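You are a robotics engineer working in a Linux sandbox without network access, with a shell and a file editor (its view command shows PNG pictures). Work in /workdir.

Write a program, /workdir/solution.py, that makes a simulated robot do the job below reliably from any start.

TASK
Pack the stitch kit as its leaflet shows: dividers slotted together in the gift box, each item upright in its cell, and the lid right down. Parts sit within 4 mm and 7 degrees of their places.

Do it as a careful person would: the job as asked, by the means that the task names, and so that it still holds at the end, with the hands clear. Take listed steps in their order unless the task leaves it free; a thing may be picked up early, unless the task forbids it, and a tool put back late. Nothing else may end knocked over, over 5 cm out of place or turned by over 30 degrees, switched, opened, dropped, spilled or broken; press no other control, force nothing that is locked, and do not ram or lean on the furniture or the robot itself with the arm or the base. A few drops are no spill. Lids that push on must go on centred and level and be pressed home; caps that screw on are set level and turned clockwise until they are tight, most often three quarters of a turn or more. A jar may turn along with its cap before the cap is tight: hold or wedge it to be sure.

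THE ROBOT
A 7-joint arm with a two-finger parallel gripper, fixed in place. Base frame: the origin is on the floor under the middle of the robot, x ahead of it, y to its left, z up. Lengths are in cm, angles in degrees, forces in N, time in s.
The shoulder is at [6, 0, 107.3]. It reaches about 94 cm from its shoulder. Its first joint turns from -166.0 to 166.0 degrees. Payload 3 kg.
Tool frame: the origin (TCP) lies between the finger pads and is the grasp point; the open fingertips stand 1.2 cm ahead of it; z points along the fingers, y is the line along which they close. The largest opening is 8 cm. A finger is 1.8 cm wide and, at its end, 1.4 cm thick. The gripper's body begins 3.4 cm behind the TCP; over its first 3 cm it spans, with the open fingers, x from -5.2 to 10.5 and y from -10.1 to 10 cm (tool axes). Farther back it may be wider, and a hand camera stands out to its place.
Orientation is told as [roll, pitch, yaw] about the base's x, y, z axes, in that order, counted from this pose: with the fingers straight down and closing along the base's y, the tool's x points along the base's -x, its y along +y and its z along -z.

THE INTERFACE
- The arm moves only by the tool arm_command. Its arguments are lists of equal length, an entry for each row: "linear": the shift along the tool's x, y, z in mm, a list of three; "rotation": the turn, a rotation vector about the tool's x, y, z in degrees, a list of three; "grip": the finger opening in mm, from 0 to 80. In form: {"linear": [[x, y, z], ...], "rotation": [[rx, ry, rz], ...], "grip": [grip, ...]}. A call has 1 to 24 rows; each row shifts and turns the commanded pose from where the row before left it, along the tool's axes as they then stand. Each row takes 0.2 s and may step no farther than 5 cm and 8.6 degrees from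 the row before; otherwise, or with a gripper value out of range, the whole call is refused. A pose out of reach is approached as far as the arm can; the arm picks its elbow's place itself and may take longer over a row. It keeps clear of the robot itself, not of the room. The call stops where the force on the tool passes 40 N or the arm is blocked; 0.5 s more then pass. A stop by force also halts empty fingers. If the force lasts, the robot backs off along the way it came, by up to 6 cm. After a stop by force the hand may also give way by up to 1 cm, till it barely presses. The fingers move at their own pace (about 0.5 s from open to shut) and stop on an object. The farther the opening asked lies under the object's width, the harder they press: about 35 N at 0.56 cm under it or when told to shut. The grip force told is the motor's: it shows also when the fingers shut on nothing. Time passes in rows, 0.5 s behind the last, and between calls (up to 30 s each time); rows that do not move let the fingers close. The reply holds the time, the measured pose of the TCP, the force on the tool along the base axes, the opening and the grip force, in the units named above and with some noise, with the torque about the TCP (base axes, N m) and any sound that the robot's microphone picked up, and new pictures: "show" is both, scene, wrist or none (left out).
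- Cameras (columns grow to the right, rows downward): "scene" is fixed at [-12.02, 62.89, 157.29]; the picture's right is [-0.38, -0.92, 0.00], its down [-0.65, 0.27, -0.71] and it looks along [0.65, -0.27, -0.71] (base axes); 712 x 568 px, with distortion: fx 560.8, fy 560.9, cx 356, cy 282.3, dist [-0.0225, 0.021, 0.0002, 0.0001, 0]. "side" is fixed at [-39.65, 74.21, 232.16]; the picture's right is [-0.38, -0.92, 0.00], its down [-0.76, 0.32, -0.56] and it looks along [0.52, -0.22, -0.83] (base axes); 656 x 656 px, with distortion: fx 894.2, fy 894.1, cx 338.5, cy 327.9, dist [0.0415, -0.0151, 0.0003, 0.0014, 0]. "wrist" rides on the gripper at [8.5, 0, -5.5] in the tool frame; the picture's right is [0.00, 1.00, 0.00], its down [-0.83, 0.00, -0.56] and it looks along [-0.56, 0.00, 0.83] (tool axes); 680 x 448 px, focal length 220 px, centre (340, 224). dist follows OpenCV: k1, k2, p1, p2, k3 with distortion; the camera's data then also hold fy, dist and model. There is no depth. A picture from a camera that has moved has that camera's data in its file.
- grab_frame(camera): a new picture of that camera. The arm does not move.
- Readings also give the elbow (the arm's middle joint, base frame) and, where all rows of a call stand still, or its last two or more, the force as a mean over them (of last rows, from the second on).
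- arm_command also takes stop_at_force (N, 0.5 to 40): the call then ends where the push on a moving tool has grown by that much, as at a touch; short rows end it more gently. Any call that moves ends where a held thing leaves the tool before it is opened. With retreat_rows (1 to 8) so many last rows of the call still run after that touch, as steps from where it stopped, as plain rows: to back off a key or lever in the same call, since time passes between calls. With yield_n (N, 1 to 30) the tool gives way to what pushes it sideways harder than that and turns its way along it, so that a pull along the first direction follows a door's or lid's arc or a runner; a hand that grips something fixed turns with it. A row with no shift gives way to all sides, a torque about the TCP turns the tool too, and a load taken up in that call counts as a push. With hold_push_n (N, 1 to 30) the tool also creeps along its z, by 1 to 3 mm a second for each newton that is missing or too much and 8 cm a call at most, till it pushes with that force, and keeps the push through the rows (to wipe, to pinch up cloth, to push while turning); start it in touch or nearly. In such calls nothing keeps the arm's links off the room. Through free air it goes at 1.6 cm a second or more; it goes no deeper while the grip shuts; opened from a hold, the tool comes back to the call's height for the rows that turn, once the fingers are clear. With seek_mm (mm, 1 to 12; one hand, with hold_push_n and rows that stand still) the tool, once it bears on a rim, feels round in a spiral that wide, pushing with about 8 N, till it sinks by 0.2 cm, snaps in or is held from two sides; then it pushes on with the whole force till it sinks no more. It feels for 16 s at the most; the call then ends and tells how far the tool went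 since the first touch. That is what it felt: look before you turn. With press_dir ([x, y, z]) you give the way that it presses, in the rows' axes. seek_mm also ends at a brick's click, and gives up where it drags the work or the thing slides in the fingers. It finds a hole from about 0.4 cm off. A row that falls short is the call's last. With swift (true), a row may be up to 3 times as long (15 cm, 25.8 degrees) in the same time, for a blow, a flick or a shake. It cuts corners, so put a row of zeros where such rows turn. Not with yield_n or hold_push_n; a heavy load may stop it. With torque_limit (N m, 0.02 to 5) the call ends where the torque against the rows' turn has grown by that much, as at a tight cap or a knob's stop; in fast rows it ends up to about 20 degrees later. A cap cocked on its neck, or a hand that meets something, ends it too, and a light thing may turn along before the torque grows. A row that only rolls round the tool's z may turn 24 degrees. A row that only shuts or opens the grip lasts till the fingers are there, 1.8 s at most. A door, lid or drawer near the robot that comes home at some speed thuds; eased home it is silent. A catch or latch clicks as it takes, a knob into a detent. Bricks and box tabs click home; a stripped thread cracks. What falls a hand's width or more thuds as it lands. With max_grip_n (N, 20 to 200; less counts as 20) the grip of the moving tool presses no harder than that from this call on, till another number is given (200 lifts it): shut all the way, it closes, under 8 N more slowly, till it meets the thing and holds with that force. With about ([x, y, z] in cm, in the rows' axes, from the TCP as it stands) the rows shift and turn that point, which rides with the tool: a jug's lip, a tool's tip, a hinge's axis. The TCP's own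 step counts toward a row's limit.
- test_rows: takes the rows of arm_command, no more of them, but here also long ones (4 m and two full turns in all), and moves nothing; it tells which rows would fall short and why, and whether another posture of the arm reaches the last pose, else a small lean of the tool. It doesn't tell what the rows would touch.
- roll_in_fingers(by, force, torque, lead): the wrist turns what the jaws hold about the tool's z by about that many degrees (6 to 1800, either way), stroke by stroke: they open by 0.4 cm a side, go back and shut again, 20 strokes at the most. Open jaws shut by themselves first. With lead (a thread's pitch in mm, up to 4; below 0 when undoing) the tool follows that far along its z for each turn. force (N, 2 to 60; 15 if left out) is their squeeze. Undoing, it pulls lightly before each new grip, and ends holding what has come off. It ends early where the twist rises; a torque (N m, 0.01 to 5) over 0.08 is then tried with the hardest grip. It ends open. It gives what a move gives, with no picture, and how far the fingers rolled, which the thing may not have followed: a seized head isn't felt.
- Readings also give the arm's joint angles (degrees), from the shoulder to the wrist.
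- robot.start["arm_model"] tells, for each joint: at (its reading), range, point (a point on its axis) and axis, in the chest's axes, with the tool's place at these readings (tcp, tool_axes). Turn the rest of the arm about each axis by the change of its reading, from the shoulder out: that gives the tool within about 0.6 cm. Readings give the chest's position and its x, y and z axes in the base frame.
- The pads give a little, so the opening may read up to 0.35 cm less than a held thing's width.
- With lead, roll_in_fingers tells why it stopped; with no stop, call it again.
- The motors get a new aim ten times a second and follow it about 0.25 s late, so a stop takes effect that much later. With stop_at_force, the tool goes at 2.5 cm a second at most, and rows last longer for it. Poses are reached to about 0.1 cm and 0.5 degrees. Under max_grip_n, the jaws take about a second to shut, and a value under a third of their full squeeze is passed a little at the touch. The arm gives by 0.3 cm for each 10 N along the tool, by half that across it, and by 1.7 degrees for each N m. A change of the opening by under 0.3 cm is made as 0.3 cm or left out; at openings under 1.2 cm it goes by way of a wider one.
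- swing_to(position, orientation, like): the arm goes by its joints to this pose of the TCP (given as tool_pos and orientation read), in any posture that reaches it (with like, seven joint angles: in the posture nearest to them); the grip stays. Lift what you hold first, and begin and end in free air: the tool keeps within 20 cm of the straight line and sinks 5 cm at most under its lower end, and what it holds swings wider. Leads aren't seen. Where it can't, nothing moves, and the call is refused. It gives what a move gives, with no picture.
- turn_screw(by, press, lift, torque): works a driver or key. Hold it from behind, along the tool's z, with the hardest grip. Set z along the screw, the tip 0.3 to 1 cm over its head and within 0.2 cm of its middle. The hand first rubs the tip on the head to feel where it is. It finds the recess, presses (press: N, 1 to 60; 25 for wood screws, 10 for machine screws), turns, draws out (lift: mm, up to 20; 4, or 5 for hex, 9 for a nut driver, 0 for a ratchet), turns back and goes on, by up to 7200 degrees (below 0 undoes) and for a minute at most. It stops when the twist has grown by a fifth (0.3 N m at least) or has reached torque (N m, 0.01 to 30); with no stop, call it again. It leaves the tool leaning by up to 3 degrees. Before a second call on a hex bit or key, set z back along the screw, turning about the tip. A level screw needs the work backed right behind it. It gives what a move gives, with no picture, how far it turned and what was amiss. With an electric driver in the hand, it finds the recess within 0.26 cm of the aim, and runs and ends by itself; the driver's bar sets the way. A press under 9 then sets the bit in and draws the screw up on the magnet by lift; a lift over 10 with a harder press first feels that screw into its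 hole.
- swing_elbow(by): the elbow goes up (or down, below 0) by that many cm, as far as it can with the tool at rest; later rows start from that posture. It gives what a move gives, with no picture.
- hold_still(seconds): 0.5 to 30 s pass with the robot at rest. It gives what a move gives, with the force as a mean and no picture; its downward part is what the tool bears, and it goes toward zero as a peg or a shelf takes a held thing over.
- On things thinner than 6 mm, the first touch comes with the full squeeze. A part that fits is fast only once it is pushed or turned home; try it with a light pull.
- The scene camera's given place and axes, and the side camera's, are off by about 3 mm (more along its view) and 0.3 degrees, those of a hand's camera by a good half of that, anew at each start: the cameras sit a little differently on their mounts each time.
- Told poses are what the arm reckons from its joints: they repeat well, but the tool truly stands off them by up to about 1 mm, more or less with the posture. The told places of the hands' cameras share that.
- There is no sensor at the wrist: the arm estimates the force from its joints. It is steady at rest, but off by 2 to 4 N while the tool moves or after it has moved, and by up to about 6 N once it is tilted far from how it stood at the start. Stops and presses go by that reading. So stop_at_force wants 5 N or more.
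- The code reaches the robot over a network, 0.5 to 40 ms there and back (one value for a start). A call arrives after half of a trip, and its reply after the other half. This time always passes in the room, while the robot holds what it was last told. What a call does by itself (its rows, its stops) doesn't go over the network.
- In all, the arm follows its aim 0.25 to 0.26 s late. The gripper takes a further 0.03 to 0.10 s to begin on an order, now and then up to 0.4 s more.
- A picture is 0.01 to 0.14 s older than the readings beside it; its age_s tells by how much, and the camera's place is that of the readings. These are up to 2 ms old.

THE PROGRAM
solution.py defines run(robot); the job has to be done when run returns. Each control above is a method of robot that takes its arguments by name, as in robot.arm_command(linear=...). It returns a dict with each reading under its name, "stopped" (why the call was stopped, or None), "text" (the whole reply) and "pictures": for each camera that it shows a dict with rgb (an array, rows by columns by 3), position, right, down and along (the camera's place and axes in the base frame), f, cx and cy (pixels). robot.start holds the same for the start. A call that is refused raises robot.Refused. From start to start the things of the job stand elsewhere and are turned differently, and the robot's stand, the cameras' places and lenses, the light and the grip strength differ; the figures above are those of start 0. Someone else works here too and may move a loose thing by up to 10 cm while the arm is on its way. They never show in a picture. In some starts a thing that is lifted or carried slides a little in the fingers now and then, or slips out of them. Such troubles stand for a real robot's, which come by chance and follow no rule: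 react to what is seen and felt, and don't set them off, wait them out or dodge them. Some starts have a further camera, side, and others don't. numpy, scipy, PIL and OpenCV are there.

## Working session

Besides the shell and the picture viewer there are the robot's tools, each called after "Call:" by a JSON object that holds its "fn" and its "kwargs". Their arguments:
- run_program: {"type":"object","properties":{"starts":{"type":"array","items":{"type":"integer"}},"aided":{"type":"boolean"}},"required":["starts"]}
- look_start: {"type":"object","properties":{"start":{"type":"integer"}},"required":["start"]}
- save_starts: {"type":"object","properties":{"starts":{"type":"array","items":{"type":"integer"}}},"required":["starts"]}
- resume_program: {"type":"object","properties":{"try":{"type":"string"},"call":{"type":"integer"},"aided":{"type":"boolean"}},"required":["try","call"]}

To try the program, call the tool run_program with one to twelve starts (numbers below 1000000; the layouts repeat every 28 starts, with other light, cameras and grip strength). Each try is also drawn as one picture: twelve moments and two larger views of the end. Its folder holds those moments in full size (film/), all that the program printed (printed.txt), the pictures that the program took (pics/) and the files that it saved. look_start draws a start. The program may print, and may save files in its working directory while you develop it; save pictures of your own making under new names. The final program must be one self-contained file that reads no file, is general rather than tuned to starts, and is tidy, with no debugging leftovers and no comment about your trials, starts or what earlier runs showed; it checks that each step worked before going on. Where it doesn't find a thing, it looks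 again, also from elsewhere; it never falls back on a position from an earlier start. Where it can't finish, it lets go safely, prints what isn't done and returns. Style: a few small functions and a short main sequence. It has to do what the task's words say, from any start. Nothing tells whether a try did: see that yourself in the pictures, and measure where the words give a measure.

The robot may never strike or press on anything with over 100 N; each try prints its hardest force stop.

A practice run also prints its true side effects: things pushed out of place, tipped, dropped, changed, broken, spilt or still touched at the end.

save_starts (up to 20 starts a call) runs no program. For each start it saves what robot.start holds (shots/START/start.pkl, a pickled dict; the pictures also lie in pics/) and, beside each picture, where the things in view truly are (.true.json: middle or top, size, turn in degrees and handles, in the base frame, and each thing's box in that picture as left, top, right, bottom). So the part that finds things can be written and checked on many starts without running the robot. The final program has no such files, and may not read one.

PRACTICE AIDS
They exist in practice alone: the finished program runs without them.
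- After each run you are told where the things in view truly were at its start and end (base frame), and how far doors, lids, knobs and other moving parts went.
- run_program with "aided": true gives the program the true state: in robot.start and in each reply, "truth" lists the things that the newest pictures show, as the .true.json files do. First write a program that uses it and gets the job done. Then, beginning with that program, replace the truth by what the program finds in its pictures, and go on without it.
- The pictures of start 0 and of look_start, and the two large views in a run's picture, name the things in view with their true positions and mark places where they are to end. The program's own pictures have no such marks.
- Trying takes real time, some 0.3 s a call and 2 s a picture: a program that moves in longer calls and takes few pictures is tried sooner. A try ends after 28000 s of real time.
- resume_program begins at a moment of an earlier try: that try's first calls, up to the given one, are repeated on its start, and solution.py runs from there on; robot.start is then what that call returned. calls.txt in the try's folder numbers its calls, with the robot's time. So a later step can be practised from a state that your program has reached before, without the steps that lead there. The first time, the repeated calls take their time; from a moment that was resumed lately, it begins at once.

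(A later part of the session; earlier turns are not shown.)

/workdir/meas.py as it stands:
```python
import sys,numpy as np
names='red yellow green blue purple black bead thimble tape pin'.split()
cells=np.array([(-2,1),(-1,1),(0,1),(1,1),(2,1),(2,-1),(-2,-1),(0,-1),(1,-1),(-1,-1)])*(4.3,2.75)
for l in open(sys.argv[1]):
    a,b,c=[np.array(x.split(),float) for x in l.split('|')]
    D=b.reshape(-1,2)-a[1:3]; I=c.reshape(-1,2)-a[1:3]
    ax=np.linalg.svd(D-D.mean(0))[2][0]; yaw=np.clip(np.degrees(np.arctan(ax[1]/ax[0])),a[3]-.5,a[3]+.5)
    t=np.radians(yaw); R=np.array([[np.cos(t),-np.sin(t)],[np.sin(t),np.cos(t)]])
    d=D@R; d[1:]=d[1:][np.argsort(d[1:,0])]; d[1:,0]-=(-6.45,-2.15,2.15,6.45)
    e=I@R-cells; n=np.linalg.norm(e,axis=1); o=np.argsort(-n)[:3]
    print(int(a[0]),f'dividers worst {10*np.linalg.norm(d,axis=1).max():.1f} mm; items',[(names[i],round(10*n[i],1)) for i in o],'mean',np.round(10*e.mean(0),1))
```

Call:
{"fn": "run_program", "kwargs": {"starts": [167,168,169,170,171,172,173,174,175,176,177,178]}}

```text
start 167: the program ran to its end; ended at 689 s after 299 calls; force stops 0; side effects: none; picture: runs/059_start167/film.png
truly, at the start (base frame, cm): teal gift box middle [56.2, 35.0, 77.2], turned -45.0 degrees; long divider middle [46.7, 25.5, 76.4], turned -45.0 degrees; short divider middle [62.2, 16.3, 76.4], turned 45.0 degrees; short divider middle [65.9, 12.6, 76.4], turned 45.0 degrees; short divider middle [69.6, 8.9, 76.4], turned 45.0 degrees; short divider middle [73.3, 5.2, 76.4], turned 45.0 degrees; red thread spool middle [48.8, 68.0, 75.4], turned 133.0 degrees; yellow thread spool middle [48.5, 54.4, 76.8], turned -176.0 degrees; green thread spool middle [27.8, 48.3, 76.8], turned 92.0 degrees;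 blue thread spool middle [51.3, 15.8, 76.8], turned 152.0 degrees; purple thread spool middle [33.5, 57.4, 76.8], turned 52.0 degrees; black thread spool middle [35.0, 68.2, 76.8], turned 103.0 degrees; pink bead pot middle [39.5, 64.6, 76.7], turned -47.0 degrees; brass thimble middle [22.8, 54.4, 76.0], turned 88.0 degrees; orange tape measure middle [32.2, 36.3, 75.7], turned -97.0 degrees; silver pin tin middle [39.8, 24.2, 75.5], turned 6.0 degrees
truly, at the end (base frame, cm): teal gift box middle [56.1, 35.1, 77.2], turned -45.0 degrees; long divider middle [56.2, 35.1, 76.8], turned -45.0 degrees; short divider middle [51.6, 39.6, 76.8], turned 45.0 degrees; short divider middle [60.7, 30.6, 76.8], turned 44.0 degrees; short divider middle [54.6, 36.6, 76.8], turned 45.0 degrees; short divider middle [57.7, 33.5, 76.8], turned 45.0 degrees; red thread spool middle [52.1, 43.2, 77.2], turned 92.0 degrees; yellow thread spool middle [55.1, 40.1, 77.2], turned -176.0 degrees; green thread spool middle [58.1, 37.0, 77.2], turned 77.0 degrees; blue thread spool middle [61.4, 33.9, 77.2], turned -179.0 degrees; purple thread spool middle [64.1, 31.0, 77.2], turned 37.0 degrees; black thread spool middle [60.3, 26.9, 77.2], turned 88.0 degrees; pink bead pot middle [48.2, 39.2, 77.1], turned -61.0 degrees; brass thimble middle [54.3, 33.2, 76.4], turned 58.0 degrees; orange tape measure middle [57.2, 30.1, 76.1], turned -121.0 degrees; silver pin tin middle [51.3, 36.2, 76.1], turned -156.0 degrees
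The blue spool stands in its cell, but 2.8 mm off its place.
The kit is packed.

start 168: the program ran to its end; ended at 683 s after 269 calls; force stops 0; side effects: none; picture: runs/059_start168/film.png
truly, at the start (base frame, cm): teal gift box middle [63.3, 42.1, 77.2], turned -45.0 degrees; long divider middle [53.7, 32.5, 76.4], turned -45.0 degrees; short divider middle [69.3, 23.3, 76.4], turned 45.0 degrees; short divider middle [73.0, 19.6, 76.4], turned 45.0 degrees; short divider middle [76.7, 16.0, 76.4], turned 45.0 degrees; short divider middle [80.3, 12.3, 76.4], turned 45.0 degrees; red thread spool middle [63.7, 30.3, 76.8], turned 31.0 degrees; yellow thread spool middle [46.0, 72.6, 76.8], turned 8.0 degrees; green thread spool middle [26.0, 54.6, 76.8], turned 156.0 degrees; blue thread spool middle [58.1, 33.6, 76.8], turned -69.0 degrees; purple thread spool middle [29.0, 63.5, 76.8], turned -6.0 degrees; black thread spool middle [37.0, 69.2, 76.8], turned 80.0 degrees; pink bead pot middle [49.4, 68.2, 76.7], turned 0.0 degrees; brass thimble middle [33.8, 45.8, 76.0], turned 31.0 degrees; orange tape measure middle [56.2, 66.8, 75.7], turned -137.0 degrees; silver pin tin middle [52.9, 61.5, 75.7], turned 139.0 degrees
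truly, at the end (base frame, cm): teal gift box middle [63.9, 42.3, 77.2], turned -45.0 degrees; long divider middle [63.9, 42.3, 76.8], turned -46.0 degrees; short divider middle [68.5, 37.7, 76.8], turned 45.0 degrees; short divider middle [59.4, 46.9, 76.8], turned 45.0 degrees; short divider middle [62.4, 43.9, 76.8], turned 45.0 degrees; short divider middle [65.5, 40.7, 76.8], turned 44.0 degrees; red thread spool middle [59.8, 50.5, 77.2], turned 46.0 degrees; yellow thread spool middle [62.8, 47.3, 77.2], turned -10.0 degrees; green thread spool middle [65.9, 44.2, 77.2], turned 126.0 degrees; blue thread spool middle [69.0, 41.2, 77.2], turned -54.0 degrees; purple thread spool middle [71.9, 38.1, 77.2], turned -28.0 degrees; black thread spool middle [67.9, 34.3, 77.2], turned 65.0 degrees; pink bead pot middle [56.0, 46.6, 77.1], turned -15.0 degrees; brass thimble middle [62.0, 40.3, 76.4], turned 16.0 degrees; orange tape measure middle [64.9, 37.3, 76.1], turned -144.0 degrees; silver pin tin middle [58.9, 43.3, 76.1], turned 124.0 degrees
The kit is packed.

start 169: the program ran to its end; ended at 565 s after 233 calls; force stops 0; side effects: none; picture: runs/059_start169/film.png
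truly, at the start (base frame, cm): teal gift box middle [49.2, 42.1, 77.2], turned -45.0 degrees; long divider middle [39.6, 32.5, 76.4], turned -45.0 degrees; short divider middle [55.2, 23.3, 76.4], turned 45.0 degrees; short divider middle [58.8, 19.6, 76.4], turned 45.0 degrees; short divider middle [62.5, 16.0, 76.4], turned 45.0 degrees; short divider middle [66.2, 12.3, 76.4], turned 45.0 degrees; red thread spool middle [20.8, 69.9, 76.8], turned -65.0 degrees; yellow thread spool middle [35.6, 30.9, 76.8], turned 26.0 degrees; green thread spool middle [15.6, 60.1, 76.8], turned -59.0 degrees; blue thread spool middle [46.1, 31.5, 76.8], turned -85.0 degrees; purple thread spool middle [21.4, 61.4, 76.8], turned 11.0 degrees; black thread spool middle [31.8, 54.5, 76.8], turned -54.0 degrees; pink bead pot middle [25.2, 73.0, 76.7], turned -85.0 degrees; brass thimble middle [27.4, 52.4, 76.0], turned 157.0 degrees; orange tape measure middle [29.0, 34.8, 75.4], turned 14.0 degrees; silver pin tin middle [36.5, 74.8, 75.7], turned 103.0 degrees
truly, at the end (base frame, cm): teal gift box middle [49.0, 42.3, 77.2], turned -45.0 degrees; long divider middle [49.1, 42.3, 76.8], turned -45.0 degrees; short divider middle [44.5, 46.8, 76.8], turned 46.0 degrees; short divider middle [53.7, 37.7, 76.8], turned 45.0 degrees; short divider middle [47.5, 43.8, 76.8], turned 46.0 degrees; short divider middle [50.6, 40.7, 76.8], turned 45.0 degrees; red thread spool middle [44.8, 50.3, 77.2], turned -95.0 degrees; yellow thread spool middle [48.0, 47.2, 77.2], turned 25.0 degrees; green thread spool middle [51.0, 44.3, 77.2], turned -88.0 degrees; blue thread spool middle [54.1, 41.2, 77.2], turned -85.0 degrees; purple thread spool middle [57.2, 38.3, 77.2], turned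 -19.0 degrees; black thread spool middle [53.3, 34.3, 77.2], turned -69.0 degrees; pink bead pot middle [41.0, 46.4, 77.1], turned -112.0 degrees; brass thimble middle [47.2, 40.3, 76.4], turned 144.0 degrees; orange tape measure middle [50.3, 37.3, 76.1], turned 20.0 degrees; silver pin tin middle [44.0, 43.3, 76.1], turned 88.0 degrees
The kit is packed.

start 170: the program ran to its end; ended at 577 s after 249 calls; force stops 0; side effects: none; picture: runs/059_start170/film.png
truly, at the start (base frame, cm): teal gift box middle [59.8, 38.5, 77.2], turned -45.0 degrees; long divider middle [49.9, 28.6, 76.4], turned -44.0 degrees; short divider middle [65.6, 19.6, 76.4], turned 46.0 degrees; short divider middle [69.3, 15.9, 76.4], turned 46.0 degrees; short divider middle [73.0, 12.3, 76.4], turned 46.0 degrees; short divider middle [76.7, 8.7, 76.4], turned 46.0 degrees; red thread spool middle [40.2, 67.5, 76.8], turned -160.0 degrees; yellow thread spool middle [23.2, 54.8, 76.8], turned -149.0 degrees; green thread spool middle [35.7, 44.9, 76.8], turned 20.0 degrees; blue thread spool middle [74.7, 37.5, 76.8], turned -137.0 degrees; purple thread spool middle [32.1, 62.4, 76.8], turned 151.0 degrees; black thread spool middle [37.1, 60.7, 76.8], turned 127.0 degrees; pink bead pot middle [44.5, 57.7, 76.7], turned -177.0 degrees; brass thimble middle [51.5, 64.5, 76.0], turned 96.0 degrees; orange tape measure middle [25.2, 46.1, 75.7], turned 138.0 degrees; silver pin tin middle [41.3, 52.3, 75.7], turned 121.0 degrees
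truly, at the end (base frame, cm): teal gift box middle [59.7, 38.6, 77.2], turned -45.0 degrees; long divider middle [59.7, 38.5, 76.8], turned -45.0 degrees; short divider middle [61.2, 37.1, 76.8], turned 45.0 degrees; short divider middle [55.1, 43.1, 76.8], turned 46.0 degrees; short divider middle [58.2, 40.1, 76.8], turned 46.0 degrees; short divider middle [64.3, 34.0, 76.8], turned 46.0 degrees; red thread spool middle [55.5, 46.5, 77.2], turned -174.0 degrees; yellow thread spool middle [58.6, 43.6, 77.2], turned -179.0 degrees; green thread spool middle [61.6, 40.7, 77.2], turned 6.0 degrees; blue thread spool middle [64.8, 37.5, 77.2], turned -121.0 degrees; purple thread spool middle [67.9, 34.4, 77.2], turned 124.0 degrees; black thread spool middle [63.9, 30.5, 77.2], turned 113.0 degrees; pink bead pot middle [51.8, 42.8, 77.1], turned 168.0 degrees; brass thimble middle [57.8, 36.6, 76.4], turned 81.0 degrees; orange tape measure middle [60.9, 33.6, 76.1], turned 124.0 degrees; silver pin tin middle [54.7, 39.7, 76.1], turned 106.0 degrees
The kit is packed.

start 171: the program ran to its end; ended at 606 s after 254 calls; force stops 0; side effects: none; picture: runs/059_start171/film.png
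truly, at the start (base frame, cm): teal gift box middle [52.7, 45.6, 77.2], turned -45.0 degrees; long divider middle [43.1, 36.1, 76.4], turned -45.0 degrees; short divider middle [58.7, 26.9, 76.4], turned 45.0 degrees; short divider middle [62.4, 23.2, 76.4], turned 45.0 degrees; short divider middle [66.0, 19.5, 76.4], turned 45.0 degrees; short divider middle [69.7, 15.8, 76.4], turned 45.0 degrees; red thread spool middle [55.5, 30.6, 76.8], turned -112.0 degrees; yellow thread spool middle [44.0, 29.8, 76.8], turned -172.0 degrees; green thread spool middle [31.6, 72.9, 76.8], turned 47.0 degrees; blue thread spool middle [43.9, 65.6, 76.8], turned 46.0 degrees; purple thread spool middle [33.0, 49.4, 76.8], turned -151.0 degrees; black thread spool middle [38.1, 70.8, 76.8], turned -90.0 degrees; pink bead pot middle [24.9, 69.4, 76.7], turned -133.0 degrees; brass thimble middle [37.1, 78.5, 76.0], turned 115.0 degrees; orange tape measure middle [17.8, 66.4, 75.7], turned 80.0 degrees; silver pin tin middle [36.0, 37.4, 75.7], turned 124.0 degrees
truly, at the end (base frame, cm): teal gift box middle [52.4, 45.7, 77.2], turned -45.0 degrees; long divider middle [52.5, 45.7, 76.8], turned -46.0 degrees; short divider middle [57.0, 41.1, 76.8], turned 45.0 degrees; short divider middle [48.0, 50.4, 76.8], turned 45.0 degrees; short divider middle [51.0, 47.3, 76.8], turned 45.0 degrees; short divider middle [54.0, 44.2, 76.8], turned 45.0 degrees; red thread spool middle [48.4, 53.8, 77.2], turned -99.0 degrees; yellow thread spool middle [51.4, 50.7, 77.2], turned -172.0 degrees; green thread spool middle [54.4, 47.7, 77.2], turned 17.0 degrees; blue thread spool middle [57.5, 44.5, 77.2], turned 31.0 degrees; purple thread spool middle [60.4, 41.5, 77.2],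 turned -168.0 degrees; black thread spool middle [56.6, 37.7, 77.2], turned -104.0 degrees; pink bead pot middle [44.4, 49.9, 77.1], turned -163.0 degrees; brass thimble middle [50.5, 43.7, 76.4], turned 103.0 degrees; orange tape measure middle [53.5, 40.7, 76.1], turned 51.0 degrees; silver pin tin middle [47.6, 46.9, 76.1], turned 123.0 degrees
The kit is packed.

start 172: the program ran to its end; ended at 726 s after 292 calls; force stops 0; side effects: none; picture: runs/059_start172/film.png
truly, at the start (base frame, cm): teal gift box middle [63.3, 27.9, 77.2], turned -45.0 degrees; long divider middle [53.7, 18.4, 76.4], turned -45.0 degrees; short divider middle [69.3, 9.2, 76.4], turned 45.0 degrees; short divider middle [73.0, 5.5, 76.4], turned 45.0 degrees; short divider middle [76.7, 1.8, 76.4], turned 45.0 degrees; short divider middle [80.3, -1.8, 76.4], turned 45.0 degrees; red thread spool middle [56.9, 60.3, 75.4], turned -43.0 degrees; yellow thread spool middle [40.2, 55.6, 76.8], turned -72.0 degrees; green thread spool middle [58.8, 48.8, 76.8], turned 157.0 degrees; blue thread spool middle [68.4, 13.4, 76.8], turned 147.0 degrees; purple thread spool middle [26.9, 45.4, 76.8], turned -138.0 degrees; black thread spool middle [43.4, 51.5, 76.8], turned -7.0 degrees; pink bead pot middle [48.4, 55.4, 76.7], turned -14.0 degrees; brass thimble middle [46.6, 32.5, 76.0], turned -32.0 degrees; orange tape measure middle [41.5, 40.5, 75.7], turned -160.0 degrees; silver pin tin middle [32.7, 46.7, 75.7], turned -172.0 degrees
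truly, at the end (base frame, cm): teal gift box middle [63.4, 28.2, 77.2], turned -46.0 degrees; long divider middle [63.4, 28.2, 76.8], turned -45.0 degrees; short divider middle [68.0, 23.6, 76.8], turned 44.0 degrees; short divider middle [59.0, 32.8, 76.8], turned 45.0 degrees; short divider middle [61.9, 29.7, 76.8], turned 45.0 degrees; short divider middle [65.0, 26.6, 76.8], turned 44.0 degrees; red thread spool middle [59.4, 36.2, 77.2], turned -16.0 degrees; yellow thread spool middle [62.4, 33.1, 77.2], turned -102.0 degrees; green thread spool middle [65.3, 30.0, 77.2], turned 157.0 degrees; blue thread spool middle [68.4, 27.0, 77.2], turned -176.0 degrees; purple thread spool middle [71.4, 23.8, 77.2], turned -153.0 degrees; black thread spool middle [67.4, 20.1, 77.2], turned -22.0 degrees; pink bead pot middle [55.4, 32.4, 77.1], turned -29.0 degrees; brass thimble middle [61.4, 26.2, 76.4], turned -32.0 degrees; orange tape measure middle [64.4, 23.1, 76.1], turned -160.0 degrees; silver pin tin middle [58.5, 29.3, 76.1], turned 174.0 degrees
The kit is packed.

start 173: the program ran to its end; ended at 599 s after 249 calls; force stops 0; side effects: none; picture: runs/059_start173/film.png
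truly, at the start (base frame, cm): teal gift box middle [56.2, 42.1, 77.2], turned -45.0 degrees; long divider middle [46.7, 32.5, 76.4], turned -45.0 degrees; short divider middle [62.2, 23.3, 76.4], turned 45.0 degrees; short divider middle [65.9, 19.6, 76.4], turned 45.0 degrees; short divider middle [69.6, 16.0, 76.4], turned 45.0 degrees; short divider middle [73.3, 12.3, 76.4], turned 45.0 degrees; red thread spool middle [22.1, 62.1, 76.8], turned -28.0 degrees; yellow thread spool middle [33.2, 56.9, 76.8], turned -81.0 degrees; green thread spool middle [16.9, 55.6, 76.8], turned -128.0 degrees; blue thread spool middle [37.3, 65.5, 76.8], turned -23.0 degrees; purple thread spool middle [33.2, 39.4, 76.8], turned 111.0 degrees; black thread spool middle [29.0, 67.0, 76.8], turned 154.0 degrees; pink bead pot middle [42.4, 69.9, 76.7], turned -97.0 degrees; brass thimble middle [34.7, 33.5, 74.8], turned -47.0 degrees; orange tape measure middle [33.9, 73.7, 75.7], turned -11.0 degrees; silver pin tin middle [50.4, 35.0, 75.7], turned 151.0 degrees
truly, at the end (base frame, cm): teal gift box middle [56.2, 42.2, 77.2], turned -45.0 degrees; long divider middle [56.2, 42.2, 76.8], turned -45.0 degrees; short divider middle [57.8, 40.7, 76.8], turned 45.0 degrees; short divider middle [51.7, 46.8, 76.8], turned 45.0 degrees; short divider middle [54.7, 43.7, 76.8], turned 45.0 degrees; short divider middle [60.7, 37.7, 76.8], turned 45.0 degrees; red thread spool middle [52.0, 50.2, 77.2], turned -58.0 degrees; yellow thread spool middle [55.1, 47.1, 77.2], turned -96.0 degrees; green thread spool middle [58.1, 44.1, 77.2], turned -158.0 degrees; blue thread spool middle [61.1, 41.1, 77.2], turned -38.0 degrees; purple thread spool middle [64.2, 38.0, 77.2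], turned 96.0 degrees; black thread spool middle [60.3, 34.1, 77.2], turned 124.0 degrees; pink bead pot middle [48.1, 46.5, 77.1], turned -112.0 degrees; brass thimble middle [54.2, 40.3, 76.4], turned 0.0 degrees; orange tape measure middle [57.2, 37.2, 76.1], turned -41.0 degrees; silver pin tin middle [51.1, 43.2, 76.1], turned 151.0 degrees
The kit is packed.

start 174: the program ran to its end; ended at 630 s after 260 calls; force stops 0; side effects: none; picture: runs/059_start174/film.png
truly, at the start (base frame, cm): teal gift box middle [56.2, 49.1, 77.2], turned -45.0 degrees; long divider middle [46.7, 39.6, 76.4], turned -45.0 degrees; short divider middle [62.2, 30.4, 76.4], turned 45.0 degrees; short divider middle [65.9, 26.7, 76.4], turned 45.0 degrees; short divider middle [69.6, 23.0, 76.4], turned 45.0 degrees; short divider middle [73.3, 19.4, 76.4], turned 45.0 degrees; red thread spool middle [34.2, 79.0, 76.8], turned 126.0 degrees; yellow thread spool middle [34.0, 70.3, 76.8], turned -104.0 degrees; green thread spool middle [41.2, 81.2, 76.8], turned 92.0 degrees; blue thread spool middle [43.6, 50.4, 76.8], turned -43.0 degrees; purple thread spool middle [46.3, 45.0, 76.8], turned 22.0 degrees; black thread spool middle [31.6, 57.8, 76.8], turned -169.0 degrees; pink bead pot middle [38.1, 53.2, 76.7], turned -159.0 degrees; brass thimble middle [48.9, 31.8, 76.0], turned 136.0 degrees; orange tape measure middle [29.9, 51.4, 75.7], turned 1.0 degrees; silver pin tin middle [16.9, 61.3, 75.5], turned -136.0 degrees
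truly, at the end (base frame, cm): teal gift box middle [56.3, 49.4, 77.2], turned -44.0 degrees; long divider middle [56.3, 49.4, 76.8], turned -45.0 degrees; short divider middle [60.9, 44.9, 76.8], turned 45.0 degrees; short divider middle [51.8, 54.0, 76.8], turned 46.0 degrees; short divider middle [54.8, 51.0, 76.8], turned 46.0 degrees; short divider middle [57.8, 48.0, 76.8], turned 45.0 degrees; red thread spool middle [52.1, 57.5, 77.2], turned 97.0 degrees; yellow thread spool middle [55.3, 54.4, 77.2], turned -134.0 degrees; green thread spool middle [58.1, 51.4, 77.2], turned 26.0 degrees; blue thread spool middle [61.3, 48.4, 77.2], turned -58.0 degrees; purple thread spool middle [64.5, 45.4, 77.2], turned 22.0 degrees; black thread spool middle [60.5, 41.4, 77.2], turned 175.0 degrees; pink bead pot middle [48.2, 53.5, 77.1], turned -174.0 degrees; brass thimble middle [54.3, 47.4, 76.4], turned 151.0 degrees; orange tape measure middle [57.4, 44.4, 76.1], turned -14.0 degrees; silver pin tin middle [51.0, 50.4, 76.1], turned -146.0 degrees
The kit is packed.

start 175: the program ran to its end; ended at 602 s after 249 calls; force stops 0; side effects: none; picture: runs/059_start175/film.png
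truly, at the start (base frame, cm): teal gift box middle [63.3, 42.1, 77.2], turned -45.0 degrees; long divider middle [53.7, 32.5, 76.4], turned -45.0 degrees; short divider middle [69.3, 23.3, 76.4], turned 45.0 degrees; short divider middle [73.0, 19.7, 76.4], turned 45.0 degrees; short divider middle [76.7, 16.0, 76.4], turned 45.0 degrees; short divider middle [80.3, 12.3, 76.4], turned 45.0 degrees; red thread spool middle [47.3, 44.1, 76.8], turned -16.0 degrees; yellow thread spool middle [39.4, 60.3, 76.8], turned 11.0 degrees; green thread spool middle [47.7, 62.9, 76.8], turned 74.0 degrees; blue thread spool middle [60.2, 32.3, 76.8], turned -110.0 degrees; purple thread spool middle [47.4, 74.3, 76.8], turned -19.0 degrees; black thread spool middle [51.7, 55.9, 76.8], turned -94.0 degrees; pink bead pot middle [32.4, 61.8, 76.7], turned -73.0 degrees; brass thimble middle [65.3, 28.6, 76.0], turned -153.0 degrees; orange tape measure middle [34.2, 43.8, 75.4], turned 27.0 degrees; silver pin tin middle [37.5, 71.7, 75.7], turned 26.0 degrees
truly, at the end (base frame, cm): teal gift box middle [63.2, 42.4, 77.2], turned -45.0 degrees; long divider middle [63.2, 42.4, 76.8], turned -45.0 degrees; short divider middle [58.7, 46.9, 76.8], turned 46.0 degrees; short divider middle [67.8, 37.8, 76.8], turned 45.0 degrees; short divider middle [64.7, 40.8, 76.8], turned 45.0 degrees; short divider middle [61.7, 43.9, 76.8], turned 45.0 degrees; red thread spool middle [59.2, 50.4, 77.2], turned -16.0 degrees; yellow thread spool middle [62.3, 47.3, 77.2], turned -4.0 degrees; green thread spool middle [65.2, 44.3, 77.2], turned 59.0 degrees; blue thread spool middle [68.1, 41.3, 77.2], turned -95.0 degrees; purple thread spool middle [71.2, 38.1, 77.2], turned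 -9.0 degrees; black thread spool middle [67.3, 34.3, 77.2], turned -95.0 degrees; pink bead pot middle [55.2, 46.6, 77.1], turned -89.0 degrees; brass thimble middle [61.2, 40.4, 76.4], turned -138.0 degrees; orange tape measure middle [64.4, 37.5, 76.1], turned 28.0 degrees; silver pin tin middle [58.3, 43.5, 76.1], turned 11.0 degrees
The kit is packed.

start 176: the program ran to its end; ended at 702 s after 283 calls; force stops 0; side effects: none; picture: runs/059_start176/film.png
truly, at the start (base frame, cm): teal gift box middle [49.1, 42.1, 77.2], turned -45.0 degrees; long divider middle [39.6, 32.5, 76.4], turned -45.0 degrees; short divider middle [55.2, 23.3, 76.4], turned 45.0 degrees; short divider middle [58.8, 19.7, 76.4], turned 45.0 degrees; short divider middle [62.5, 16.0, 76.4], turned 45.0 degrees; short divider middle [66.2, 12.3, 76.4], turned 45.0 degrees; red thread spool middle [27.3, 63.8, 76.8], turned -46.0 degrees; yellow thread spool middle [19.4, 63.6, 76.8], turned 75.0 degrees; green thread spool middle [18.7, 47.9, 76.8], turned 75.0 degrees; blue thread spool middle [24.5, 68.9, 76.8], turned 19.0 degrees; purple thread spool middle [9.6, 63.6, 75.4], turned 42.0 degrees; black thread spool middle [42.2, 64.8, 76.8], turned 40.0 degrees; pink bead pot middle [42.8, 75.6, 75.5], turned -44.0 degrees; brass thimble middle [54.4, 29.4, 76.0], turned -106.0 degrees; orange tape measure middle [13.6, 54.9, 75.7], turned 1.0 degrees; silver pin tin middle [34.1, 66.5, 75.7], turned -175.0 degrees
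truly, at the end (base frame, cm): teal gift box middle [49.2, 42.4, 77.2], turned -46.0 degrees; long divider middle [49.2, 42.5, 76.8], turned -46.0 degrees; short divider middle [44.7, 47.1, 76.8], turned 45.0 degrees; short divider middle [53.8, 37.9, 76.8], turned 44.0 degrees; short divider middle [47.7, 44.0, 76.8], turned 45.0 degrees; short divider middle [50.6, 40.9, 76.8], turned 44.0 degrees; red thread spool middle [45.2, 50.6, 77.2], turned -76.0 degrees; yellow thread spool middle [48.1, 47.5, 77.2], turned 45.0 degrees; green thread spool middle [51.1, 44.4, 77.2], turned 45.0 degrees; blue thread spool middle [54.1, 41.3, 77.2], turned -12.0 degrees; purple thread spool middle [57.2, 38.2, 77.2], turned 16.0 degrees; black thread spool middle [53.2, 34.4, 77.2], turned 24.0 degrees; pink bead pot middle [41.2, 46.7, 77.1], turned -127.0 degrees; brass thimble middle [47.2, 40.6, 76.4], turned -166.0 degrees; orange tape measure middle [50.2, 37.4, 76.1], turned -44.0 degrees; silver pin tin middle [44.1, 43.6, 76.1], turned 155.0 degrees
The kit is packed.

start 177: the program ran to its end; ended at 616 s after 253 calls; force stops 0; side effects: none; picture: runs/059_start177/film.png
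truly, at the start (base frame, cm): teal gift box middle [52.7, 45.6, 77.2], turned -45.0 degrees; long divider middle [43.1, 36.1, 76.4], turned -45.0 degrees; short divider middle [58.7, 26.9, 76.4], turned 45.0 degrees; short divider middle [62.4, 23.2, 76.4], turned 45.0 degrees; short divider middle [66.0, 19.5, 76.4], turned 45.0 degrees; short divider middle [69.7, 15.8, 76.4], turned 45.0 degrees; red thread spool middle [17.6, 66.4, 76.8], turned -95.0 degrees; yellow thread spool middle [34.3, 61.9, 76.8], turned -66.0 degrees; green thread spool middle [35.1, 37.2, 76.8], turned 12.0 degrees; blue thread spool middle [20.9, 56.1, 76.8], turned 45.0 degrees; purple thread spool middle [42.2, 70.3, 76.8], turned 161.0 degrees; black thread spool middle [35.9, 72.0, 76.8], turned -37.0 degrees; pink bead pot middle [31.8, 77.9, 76.7], turned 113.0 degrees; brass thimble middle [22.3, 60.0, 76.0], turned -38.0 degrees; orange tape measure middle [24.7, 49.4, 75.7], turned 136.0 degrees; silver pin tin middle [11.9, 59.3, 75.5], turned -152.0 degrees
truly, at the end (base frame, cm): teal gift box middle [52.7, 45.8, 77.2], turned -45.0 degrees; long divider middle [52.8, 45.8, 76.8], turned -45.0 degrees; short divider middle [57.4, 41.2, 76.8], turned 45.0 degrees; short divider middle [48.2, 50.3, 76.8], turned 46.0 degrees; short divider middle [51.3, 47.4, 76.8], turned 45.0 degrees; short divider middle [54.3, 44.3, 76.8], turned 45.0 degrees; red thread spool middle [48.6, 53.8, 77.2], turned -125.0 degrees; yellow thread spool middle [51.7, 50.7, 77.2], turned -80.0 degrees; green thread spool middle [54.8, 47.7, 77.2], turned 12.0 degrees; blue thread spool middle [57.7, 44.6, 77.2], turned 13.0 degrees; purple thread spool middle [60.7, 41.6, 77.2], turned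 160.0 degrees; black thread spool middle [57.0, 37.8, 77.2], turned -66.0 degrees; pink bead pot middle [44.7, 50.0, 77.1], turned 82.0 degrees; brass thimble middle [50.8, 43.8, 76.4], turned -68.0 degrees; orange tape measure middle [53.8, 40.8, 76.1], turned 106.0 degrees; silver pin tin middle [47.8, 46.9, 76.1], turned 33.0 degrees
The kit is packed.

start 178: the program ran to its end; ended at 757 s after 299 calls; force stops 0; side effects: none; picture: runs/059_start178/film.png
truly, at the start (base frame, cm): teal gift box middle [59.8, 38.5, 77.2], turned -45.0 degrees; long divider middle [50.2, 29.0, 76.4], turned -45.0 degrees; short divider middle [65.8, 19.8, 76.4], turned 45.0 degrees; short divider middle [69.4, 16.1, 76.4], turned 45.0 degrees; short divider middle [73.1, 12.4, 76.4], turned 45.0 degrees; short divider middle [76.8, 8.8, 76.4], turned 45.0 degrees; red thread spool middle [28.7, 58.3, 76.8], turned 143.0 degrees; yellow thread spool middle [31.1, 65.8, 76.8], turned 12.0 degrees; green thread spool middle [51.1, 64.1, 76.8], turned 136.0 degrees; blue thread spool middle [38.0, 68.8, 76.8], turned -76.0 degrees; purple thread spool middle [49.5, 52.7, 76.8], turned 149.0 degrees; black thread spool middle [42.6, 45.2, 76.8], turned 149.0 degrees; pink bead pot middle [43.1, 29.5, 76.7], turned 57.0 degrees; brass thimble middle [41.3, 50.6, 76.0], turned 65.0 degrees; orange tape measure middle [22.4, 52.0, 75.7], turned -81.0 degrees; silver pin tin middle [49.1, 72.0, 75.5], turned 142.0 degrees
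truly, at the end (base frame, cm): teal gift box middle [59.7, 38.3, 77.2], turned -45.0 degrees; long divider middle [59.8, 38.3, 76.8], turned -45.0 degrees; short divider middle [55.2, 42.9, 76.8], turned 47.0 degrees; short divider middle [64.3, 33.7, 76.8], turned 45.0 degrees; short divider middle [58.2, 39.8, 76.8], turned 45.0 degrees; short divider middle [61.3, 36.7, 76.8], turned 45.0 degrees; red thread spool middle [55.6, 46.4, 77.2], turned 114.0 degrees; yellow thread spool middle [58.7, 43.2, 77.2], turned -13.0 degrees; green thread spool middle [61.6, 40.1, 77.2], turned 122.0 degrees; blue thread spool middle [64.6, 37.1, 77.2], turned -90.0 degrees; purple thread spool middle [67.7, 34.0, 77.2], turned 150.0 degrees; black thread spool middle [63.8, 30.2, 77.2], turned 150.0 degrees; pink bead pot middle [51.7, 42.5, 77.1], turned 58.0 degrees; brass thimble middle [57.8, 36.3, 76.4], turned 51.0 degrees; orange tape measure middle [60.8, 33.3, 76.1], turned -111.0 degrees; silver pin tin middle [54.7, 39.4, 76.1], turned -37.0 degrees
The kit is packed.
```

```bash
cd /workdir && export OMP_NUM_THREADS=1 OPENBLAS_NUM_THREADS=1 && cat > m59.txt <<'E'
167 56.1 35.1 -45 | 56.2 35.1 51.6 39.6 60.7 30.6 54.6 36.6 57.7 33.5 | 52.1 43.2 55.1 40.1 58.1 37.0 61.4 33.9 64.1 31.0 60.3 26.9 48.2 39.2 54.3 33.2 57.2 30.1 51.3 36.2
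168 63.9 42.3 -45 | 63.9 42.3 68.5 37.7 59.4 46.9 62.4 43.9 65.5 40.7 | 59.8 50.5 62.8 47.3 65.9 44.2 69.0 41.2 71.9 38.1 67.9 34.3 56.0 46.6 62.0 40.3 64.9 37.3 58.9 43.3
169 49.0 42.3 -45 | 49.1 42.3 44.5 46.8 53.7 37.7 47.5 43.8 50.6 40.7 | 44.8 50.3 48.0 47.2 51.0 44.3 54.1 41.2 57.2 38.3 53.3 34.3 41.0 46.4 47.2 40.3 50.3 37.3 44.0 43.3
170 59.7 38.6 -45 | 59.7 38.5 61.2 37.1 55.1 43.1 58.2 40.1 64.3 34.0 | 55.5 46.5 58.6 43.6 61.6 40.7 64.8 37.5 67.9 34.4 63.9 30.5 51.8 42.8 57.8 36.6 60.9 33.6 54.7 39.7
171 52.4 45.7 -45 | 52.5 45.7 57.0 41.1 48.0 50.4 51.0 47.3 54.0 44.2 | 48.4 53.8 51.4 50.7 54.4 47.7 57.5 44.5 60.4 41.5 56.6 37.7 44.4 49.9 50.5 43.7 53.5 40.7 47.6 46.9
172 63.4 28.2 -46 | 63.4 28.2 68.0 23.6 59.0 32.8 61.9 29.7 65.0 26.6 | 59.4 36.2 62.4 33.1 65.3 30.0 68.4 27.0 71.4 23.8 67.4 20.1 55.4 32.4 61.4 26.2 64.4 23.1 58.5 29.3
173 56.2 42.2 -45 | 56.2 42.2 57.8 40.7 51.7 46.8 54.7 43.7 60.7 37.7 | 52.0 50.2 55.1 47.1 58.1 44.1 61.1 41.1 64.2 38.0 60.3 34.1 48.1 46.5 54.2 40.3 57.2 37.2 51.1 43.2
174 56.3 49.4 -44 | 56.3 49.4 60.9 44.9 51.8 54.0 54.8 51.0 57.8 48.0 | 52.1 57.5 55.3 54.4 58.1 51.4 61.3 48.4 64.5 45.4 60.5 41.4 48.2 53.5 54.3 47.4 57.4 44.4 51.0 50.4
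175 63.2 42.4 -45 | 63.2 42.4 58.7 46.9 67.8 37.8 64.7 40.8 61.7 43.9 | 59.2 50.4 62.3 47.3 65.2 44.3 68.1 41.3 71.2 38.1 67.3 34.3 55.2 46.6 61.2 40.4 64.4 37.5 58.3 43.5
176 49.2 42.4 -46 | 49.2 42.5 44.7 47.1 53.8 37.9 47.7 44.0 50.6 40.9 | 45.2 50.6 48.1 47.5 51.1 44.4 54.1 41.3 57.2 38.2 53.2 34.4 41.2 46.7 47.2 40.6 50.2 37.4 44.1 43.6
177 52.7 45.8 -45 | 52.8 45.8 57.4 41.2 48.2 50.3 51.3 47.4 54.3 44.3 | 48.6 53.8 51.7 50.7 54.8 47.7 57.7 44.6 60.7 41.6 57.0 37.8 44.7 50.0 50.8 43.8 53.8 40.8 47.8 46.9
178 59.7 38.3 -45 | 59.8 38.3 55.2 42.9 64.3 33.7 58.2 39.8 61.3 36.7 | 55.6 46.4 58.7 43.2 61.6 40.1 64.6 37.1 67.7 34.0 63.8 30.2 51.7 42.5 57.8 36.3 60.8 33.3 54.7 39.4
E
python meas.py m59.txt; python wt2.py 059 m59.txt 2>&1 | cut -c1-130; ls runs/059_start167 runs/059_start167/film; cmp solution.py runs/059_start167/solution.py && echo same; python - <<'E'
import cv2,glob,numpy as np
ims=[]
for d in sorted(glob.glob('runs/059_*')):
    f=sorted(glob.glob(d+'/pics/*_wrist.png'),key=lambda f:int(f.split('/')[-1].split('_')[0]))[-1]
    im=cv2.imread(f)[20:330,130:550].copy(); cv2.putText(im,d[-3:],(5,25),0,.8,(0,0,255),2); ims.append(im)
cv2.imwrite('v/lids59.png',np.vstack([np.hstack(ims[i:i+4]) for i in (0,4,8)]))
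E
```

```text
167 dividers worst 1.1 mm; items [('blue', np.float64(3.4)), ('red', np.float64(2.0)), ('black', np.float64(2.0))] mean [0.9 0.6]
168 dividers worst 1.1 mm; items [('red', np.float64(1.5)), ('bead', np.float64(1.5)), ('pin', np.float64(1.3))] mean [-0.   0.1]
169 dividers worst 1.3 mm; items [('purple', np.float64(1.8)), ('tape', np.float64(1.8)), ('yellow', np.float64(1.4))] mean [0.7 0.6]
170 dividers worst 1.0 mm; items [('purple', np.float64(1.9)), ('bead', np.float64(1.8)), ('green', np.float64(1.5))] mean [0.4 0.3]
171 dividers worst 1.6 mm; items [('pin', np.float64(1.9)), ('black', np.float64(1.5)), ('blue', np.float64(1.4))] mean [0.4 0.6]
172 dividers worst 1.2 mm; items [('purple', np.float64(1.9)), ('green', np.float64(1.4)), ('tape', np.float64(1.1))] mean [ 0.6 -0.6]
173 dividers worst 0.9 mm; items [('pin', np.float64(1.6)), ('bead', np.float64(1.6)), ('red', np.float64(1.0))] mean [-0.3 -0.6]
174 dividers worst 1.3 mm; items [('pin', np.float64(3.1)), ('purple', np.float64(1.5)), ('yellow', np.float64(1.4))] mean [-0.4 -0.1]
175 dividers worst 0.9 mm; items [('yellow', np.float64(2.1)), ('purple', np.float64(1.5)), ('tape', np.float64(1.4))] mean [0.5 0.1]
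176 dividers worst 1.3 mm; items [('red', np.float64(1.5)), ('pin', np.float64(1.4)), ('thimble', np.float64(1.3))] mean [-0.8  0.2]
177 dividers worst 1.5 mm; items [('green', np.float64(1.7)), ('yellow', np.float64(1.4)), ('black', np.float64(1.4))] mean [0.6 0.2]
178 dividers worst 1.1 mm; items [('green', np.float64(1.5)), ('purple', np.float64(1.2)), ('yellow', np.float64(1.2))] mean [ 0.4 -0.4]
326 of 343 167 fit 0.81 z 79.15 white tin [-0.7  0.4] = 0.8 mm r 1.14 | pin true [1.3 1.3] |  red [-0.1  0.8] true [0.4 1.5] green
279 of 312 168 fit 0.47 z 79.08 white tin [-0.3  0.2] = 0.4 mm r 1.16 | pin true [ 0.6 -0.8] |  red [-1.5  0.8] true [-1.   1.5] g
254 of 271 169 fit 0.62 z 79.58 white tin [-0.5  0.9] = 1.0 mm r 1.16 | pin true [ 0.6 -0.8] |  red [-0.2  0.7] true [-0.3 -0.6] g
271 of 289 170 fit 0.65 z 79.68 white tin [-0.1  0.9] = 0.9 mm r 1.19 | pin true [-0.1 -0.1] |  red [0.2 0. ] true [ 0.4 -1.3] gre
277 of 296 171 fit 0.68 z 79.73 white tin [ 1.1 -0.8] = 1.4 mm r 1.14 | pin true [0.6 2. ] |  red [-0.1  1.1] true [0.4 1.5] green
318 of 335 172 fit 0.70 z 79.84 white tin [0.8 0.5] = 1.0 mm r 1.19 | pin true [ 1.  -0.1] |  red [0.4 0.2] true [ 0.7 -0.7] green
272 of 289 173 fit 0.75 z 79.93 white tin [ 0.1 -1.5] = 1.5 mm r 1.16 | pin true [-0.1 -1.5] |  red [-0.3  0. ] true [-0.3 -0.6] g
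284 of 301 174 fit 0.81 z 79.41 white tin [0.2 1.6] = 1.6 mm r 1.20 | pin true [-2.1 -2.1] |  red [-0.   0.8] true [-0.5  1.6] gre
272 of 290 175 fit 0.54 z 79.29 white tin [0.1 0.9] = 0.9 mm r 1.14 | pin true [0.6 0.6] |  red [0.6 0.6] true [1.1 0.8] green [-0
309 of 326 176 fit 0.73 z 79.57 white tin [-0.6 -0.1] = 0.6 mm r 1.18 | pin true [-1.1 -0.9] |  red [-0.4  0.4] true [-0.8  0.7] g
277 of 295 177 fit 0.80 z 79.19 white tin [0.2 0.8] = 0.9 mm r 1.19 | pin true [0.6 0.6] |  red [-0.4  0.7] true [0.4 0.1] green [
316 of 340 178 fit 0.59 z 79.29 white tin [1.1 0.2] = 1.1 mm r 1.19 | pin true [-0.1 -0.1] |  red [-0.5  0.8] true [-0.3  0.8] gre
runs/059_start167:
calls.txt
film
film.png
pics
printed.txt
solution.py

runs/059_start167/film:
00_0s.png
01_18s.png
02_83s.png
03_106s.png
04_137s.png
05_171s.png
06_225s.png
07_282s.png
08_356s.png
09_441s.png
10_583s.png
11_689s.png
same
```

View /workdir/v/lids59.png

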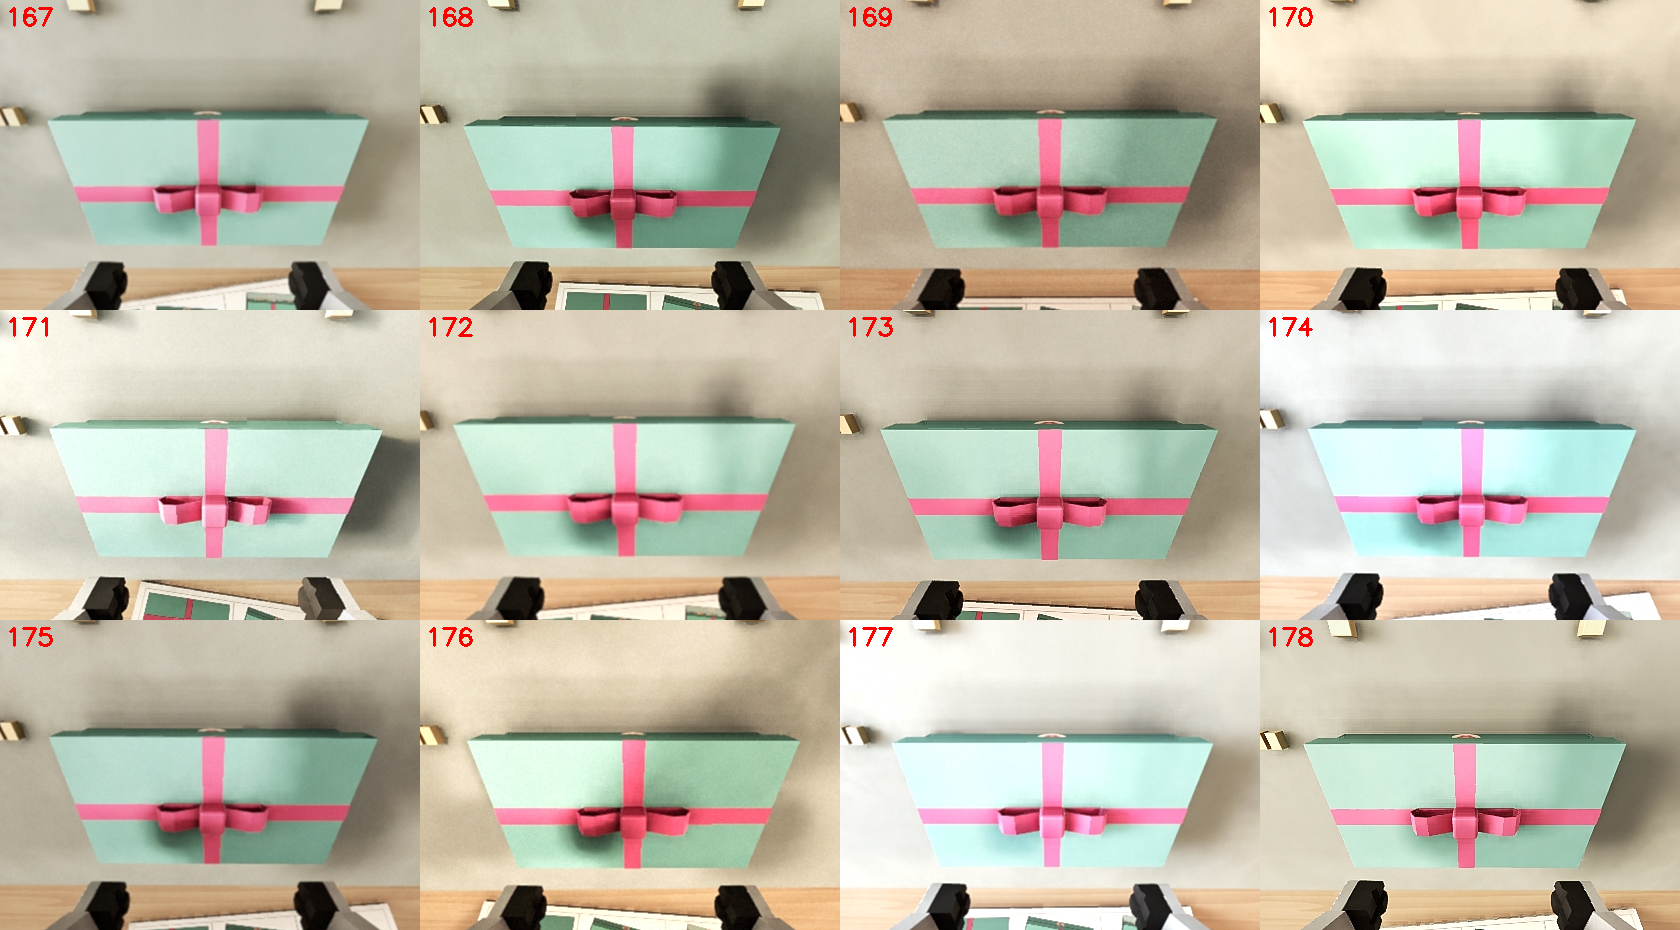

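View /workdir/runs/059_start178/film.png

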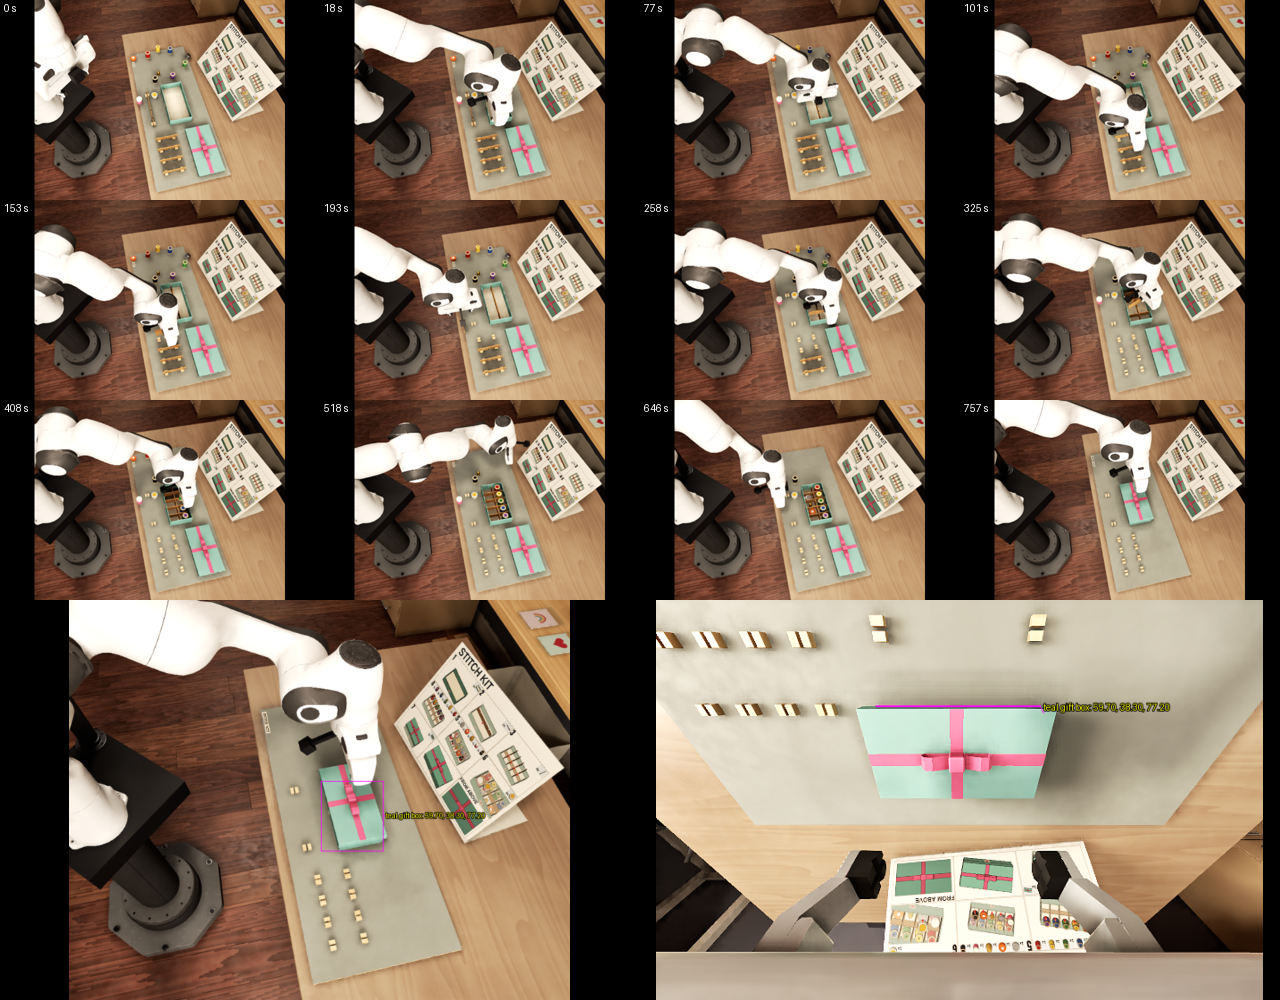

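```bash
cd /workdir && python - <<'E'
import cv2,glob
for f in sorted(glob.glob('runs/059_start178/film*'))+sorted(glob.glob('runs/059_start178/film/*'))[-1:]:
    im=cv2.imread(f); print(f, None if im is None else im.shape)
E
sed -n 1,25p solution.py; grep -n "#" solution.py | cut -c1-150
```

```text
runs/059_start178/film None
runs/059_start178/film.png (1000, 1280, 3)
runs/059_start178/film/11_757s.png (400, 640, 3)
"""Pack the stitch kit: dividers into the gift box, each item into its cell, then the lid.

Lengths are in cm and angles in degrees. A pose is a 4 x 4 matrix in the base frame.
Things are found by their colours and measured by fitting their edges in the wrist camera.
"""
import copy
import itertools
from typing import NamedTuple

import cv2
import numpy as np
from numpy.linalg import inv, norm
from scipy.spatial.transform import Rotation

X, Y, Z = np.eye(3)
SHOULDER = np.array([6.0, 0.0, 107.3])


# ---------------------------------------------------------------- geometry

def shift(x=0.0, y=0.0, z=0.0):
    pose = np.eye(4)
    pose[:3, 3] = x, y, z
    return pose

19:# ---------------------------------------------------------------- geometry
105:# ---------------------------------------------------------------- the parts and their shapes
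331:        if self.colour == "steel":    # it mirrors its surroundings, so it shows by its rim alone
394:# ---------------------------------------------------------------- pictures: colours and edges
396:# hue, its tolerance, least and most saturation, least and most brightness
637:# ---------------------------------------------------------------- where the things are
639:FOUND, SURE = 0.27, 0.5    # the scores from which a thing counts as seen, and as surely seen
640:# how far a pose may be off, along and about a part's own axes
818:# ---------------------------------------------------------------- the arm
822:TIP = 1.2    # the fingertips stand this far ahead of the TCP
831:# the rest of the hand as balls: x, y, z and radius
837:EASY_REACH, FULL_REACH = 70.7, 71.85    # from the shoulder to the wrist
962:# ---------------------------------------------------------------- looking, carrying and taking hold
964:# where the camera goes over the mat: x, y and its lean
966:PLAY = 0.8    # how much wider than a thing the fingers open
1092:        if len(bench.packed) == 1:    # alone, the long divider is easily knocked over
1264:# ---------------------------------------------------------------- the steps of the job
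1268:PUSHING = hand_pose((0, -0.9, TIP - Mat.thickness), 90)    # the fingertips on the table, right by the mat's edge
1459:        worker.let_go(0.32 if is_long else 1.0)    # alone, the long divider would tip into a wide gap
```

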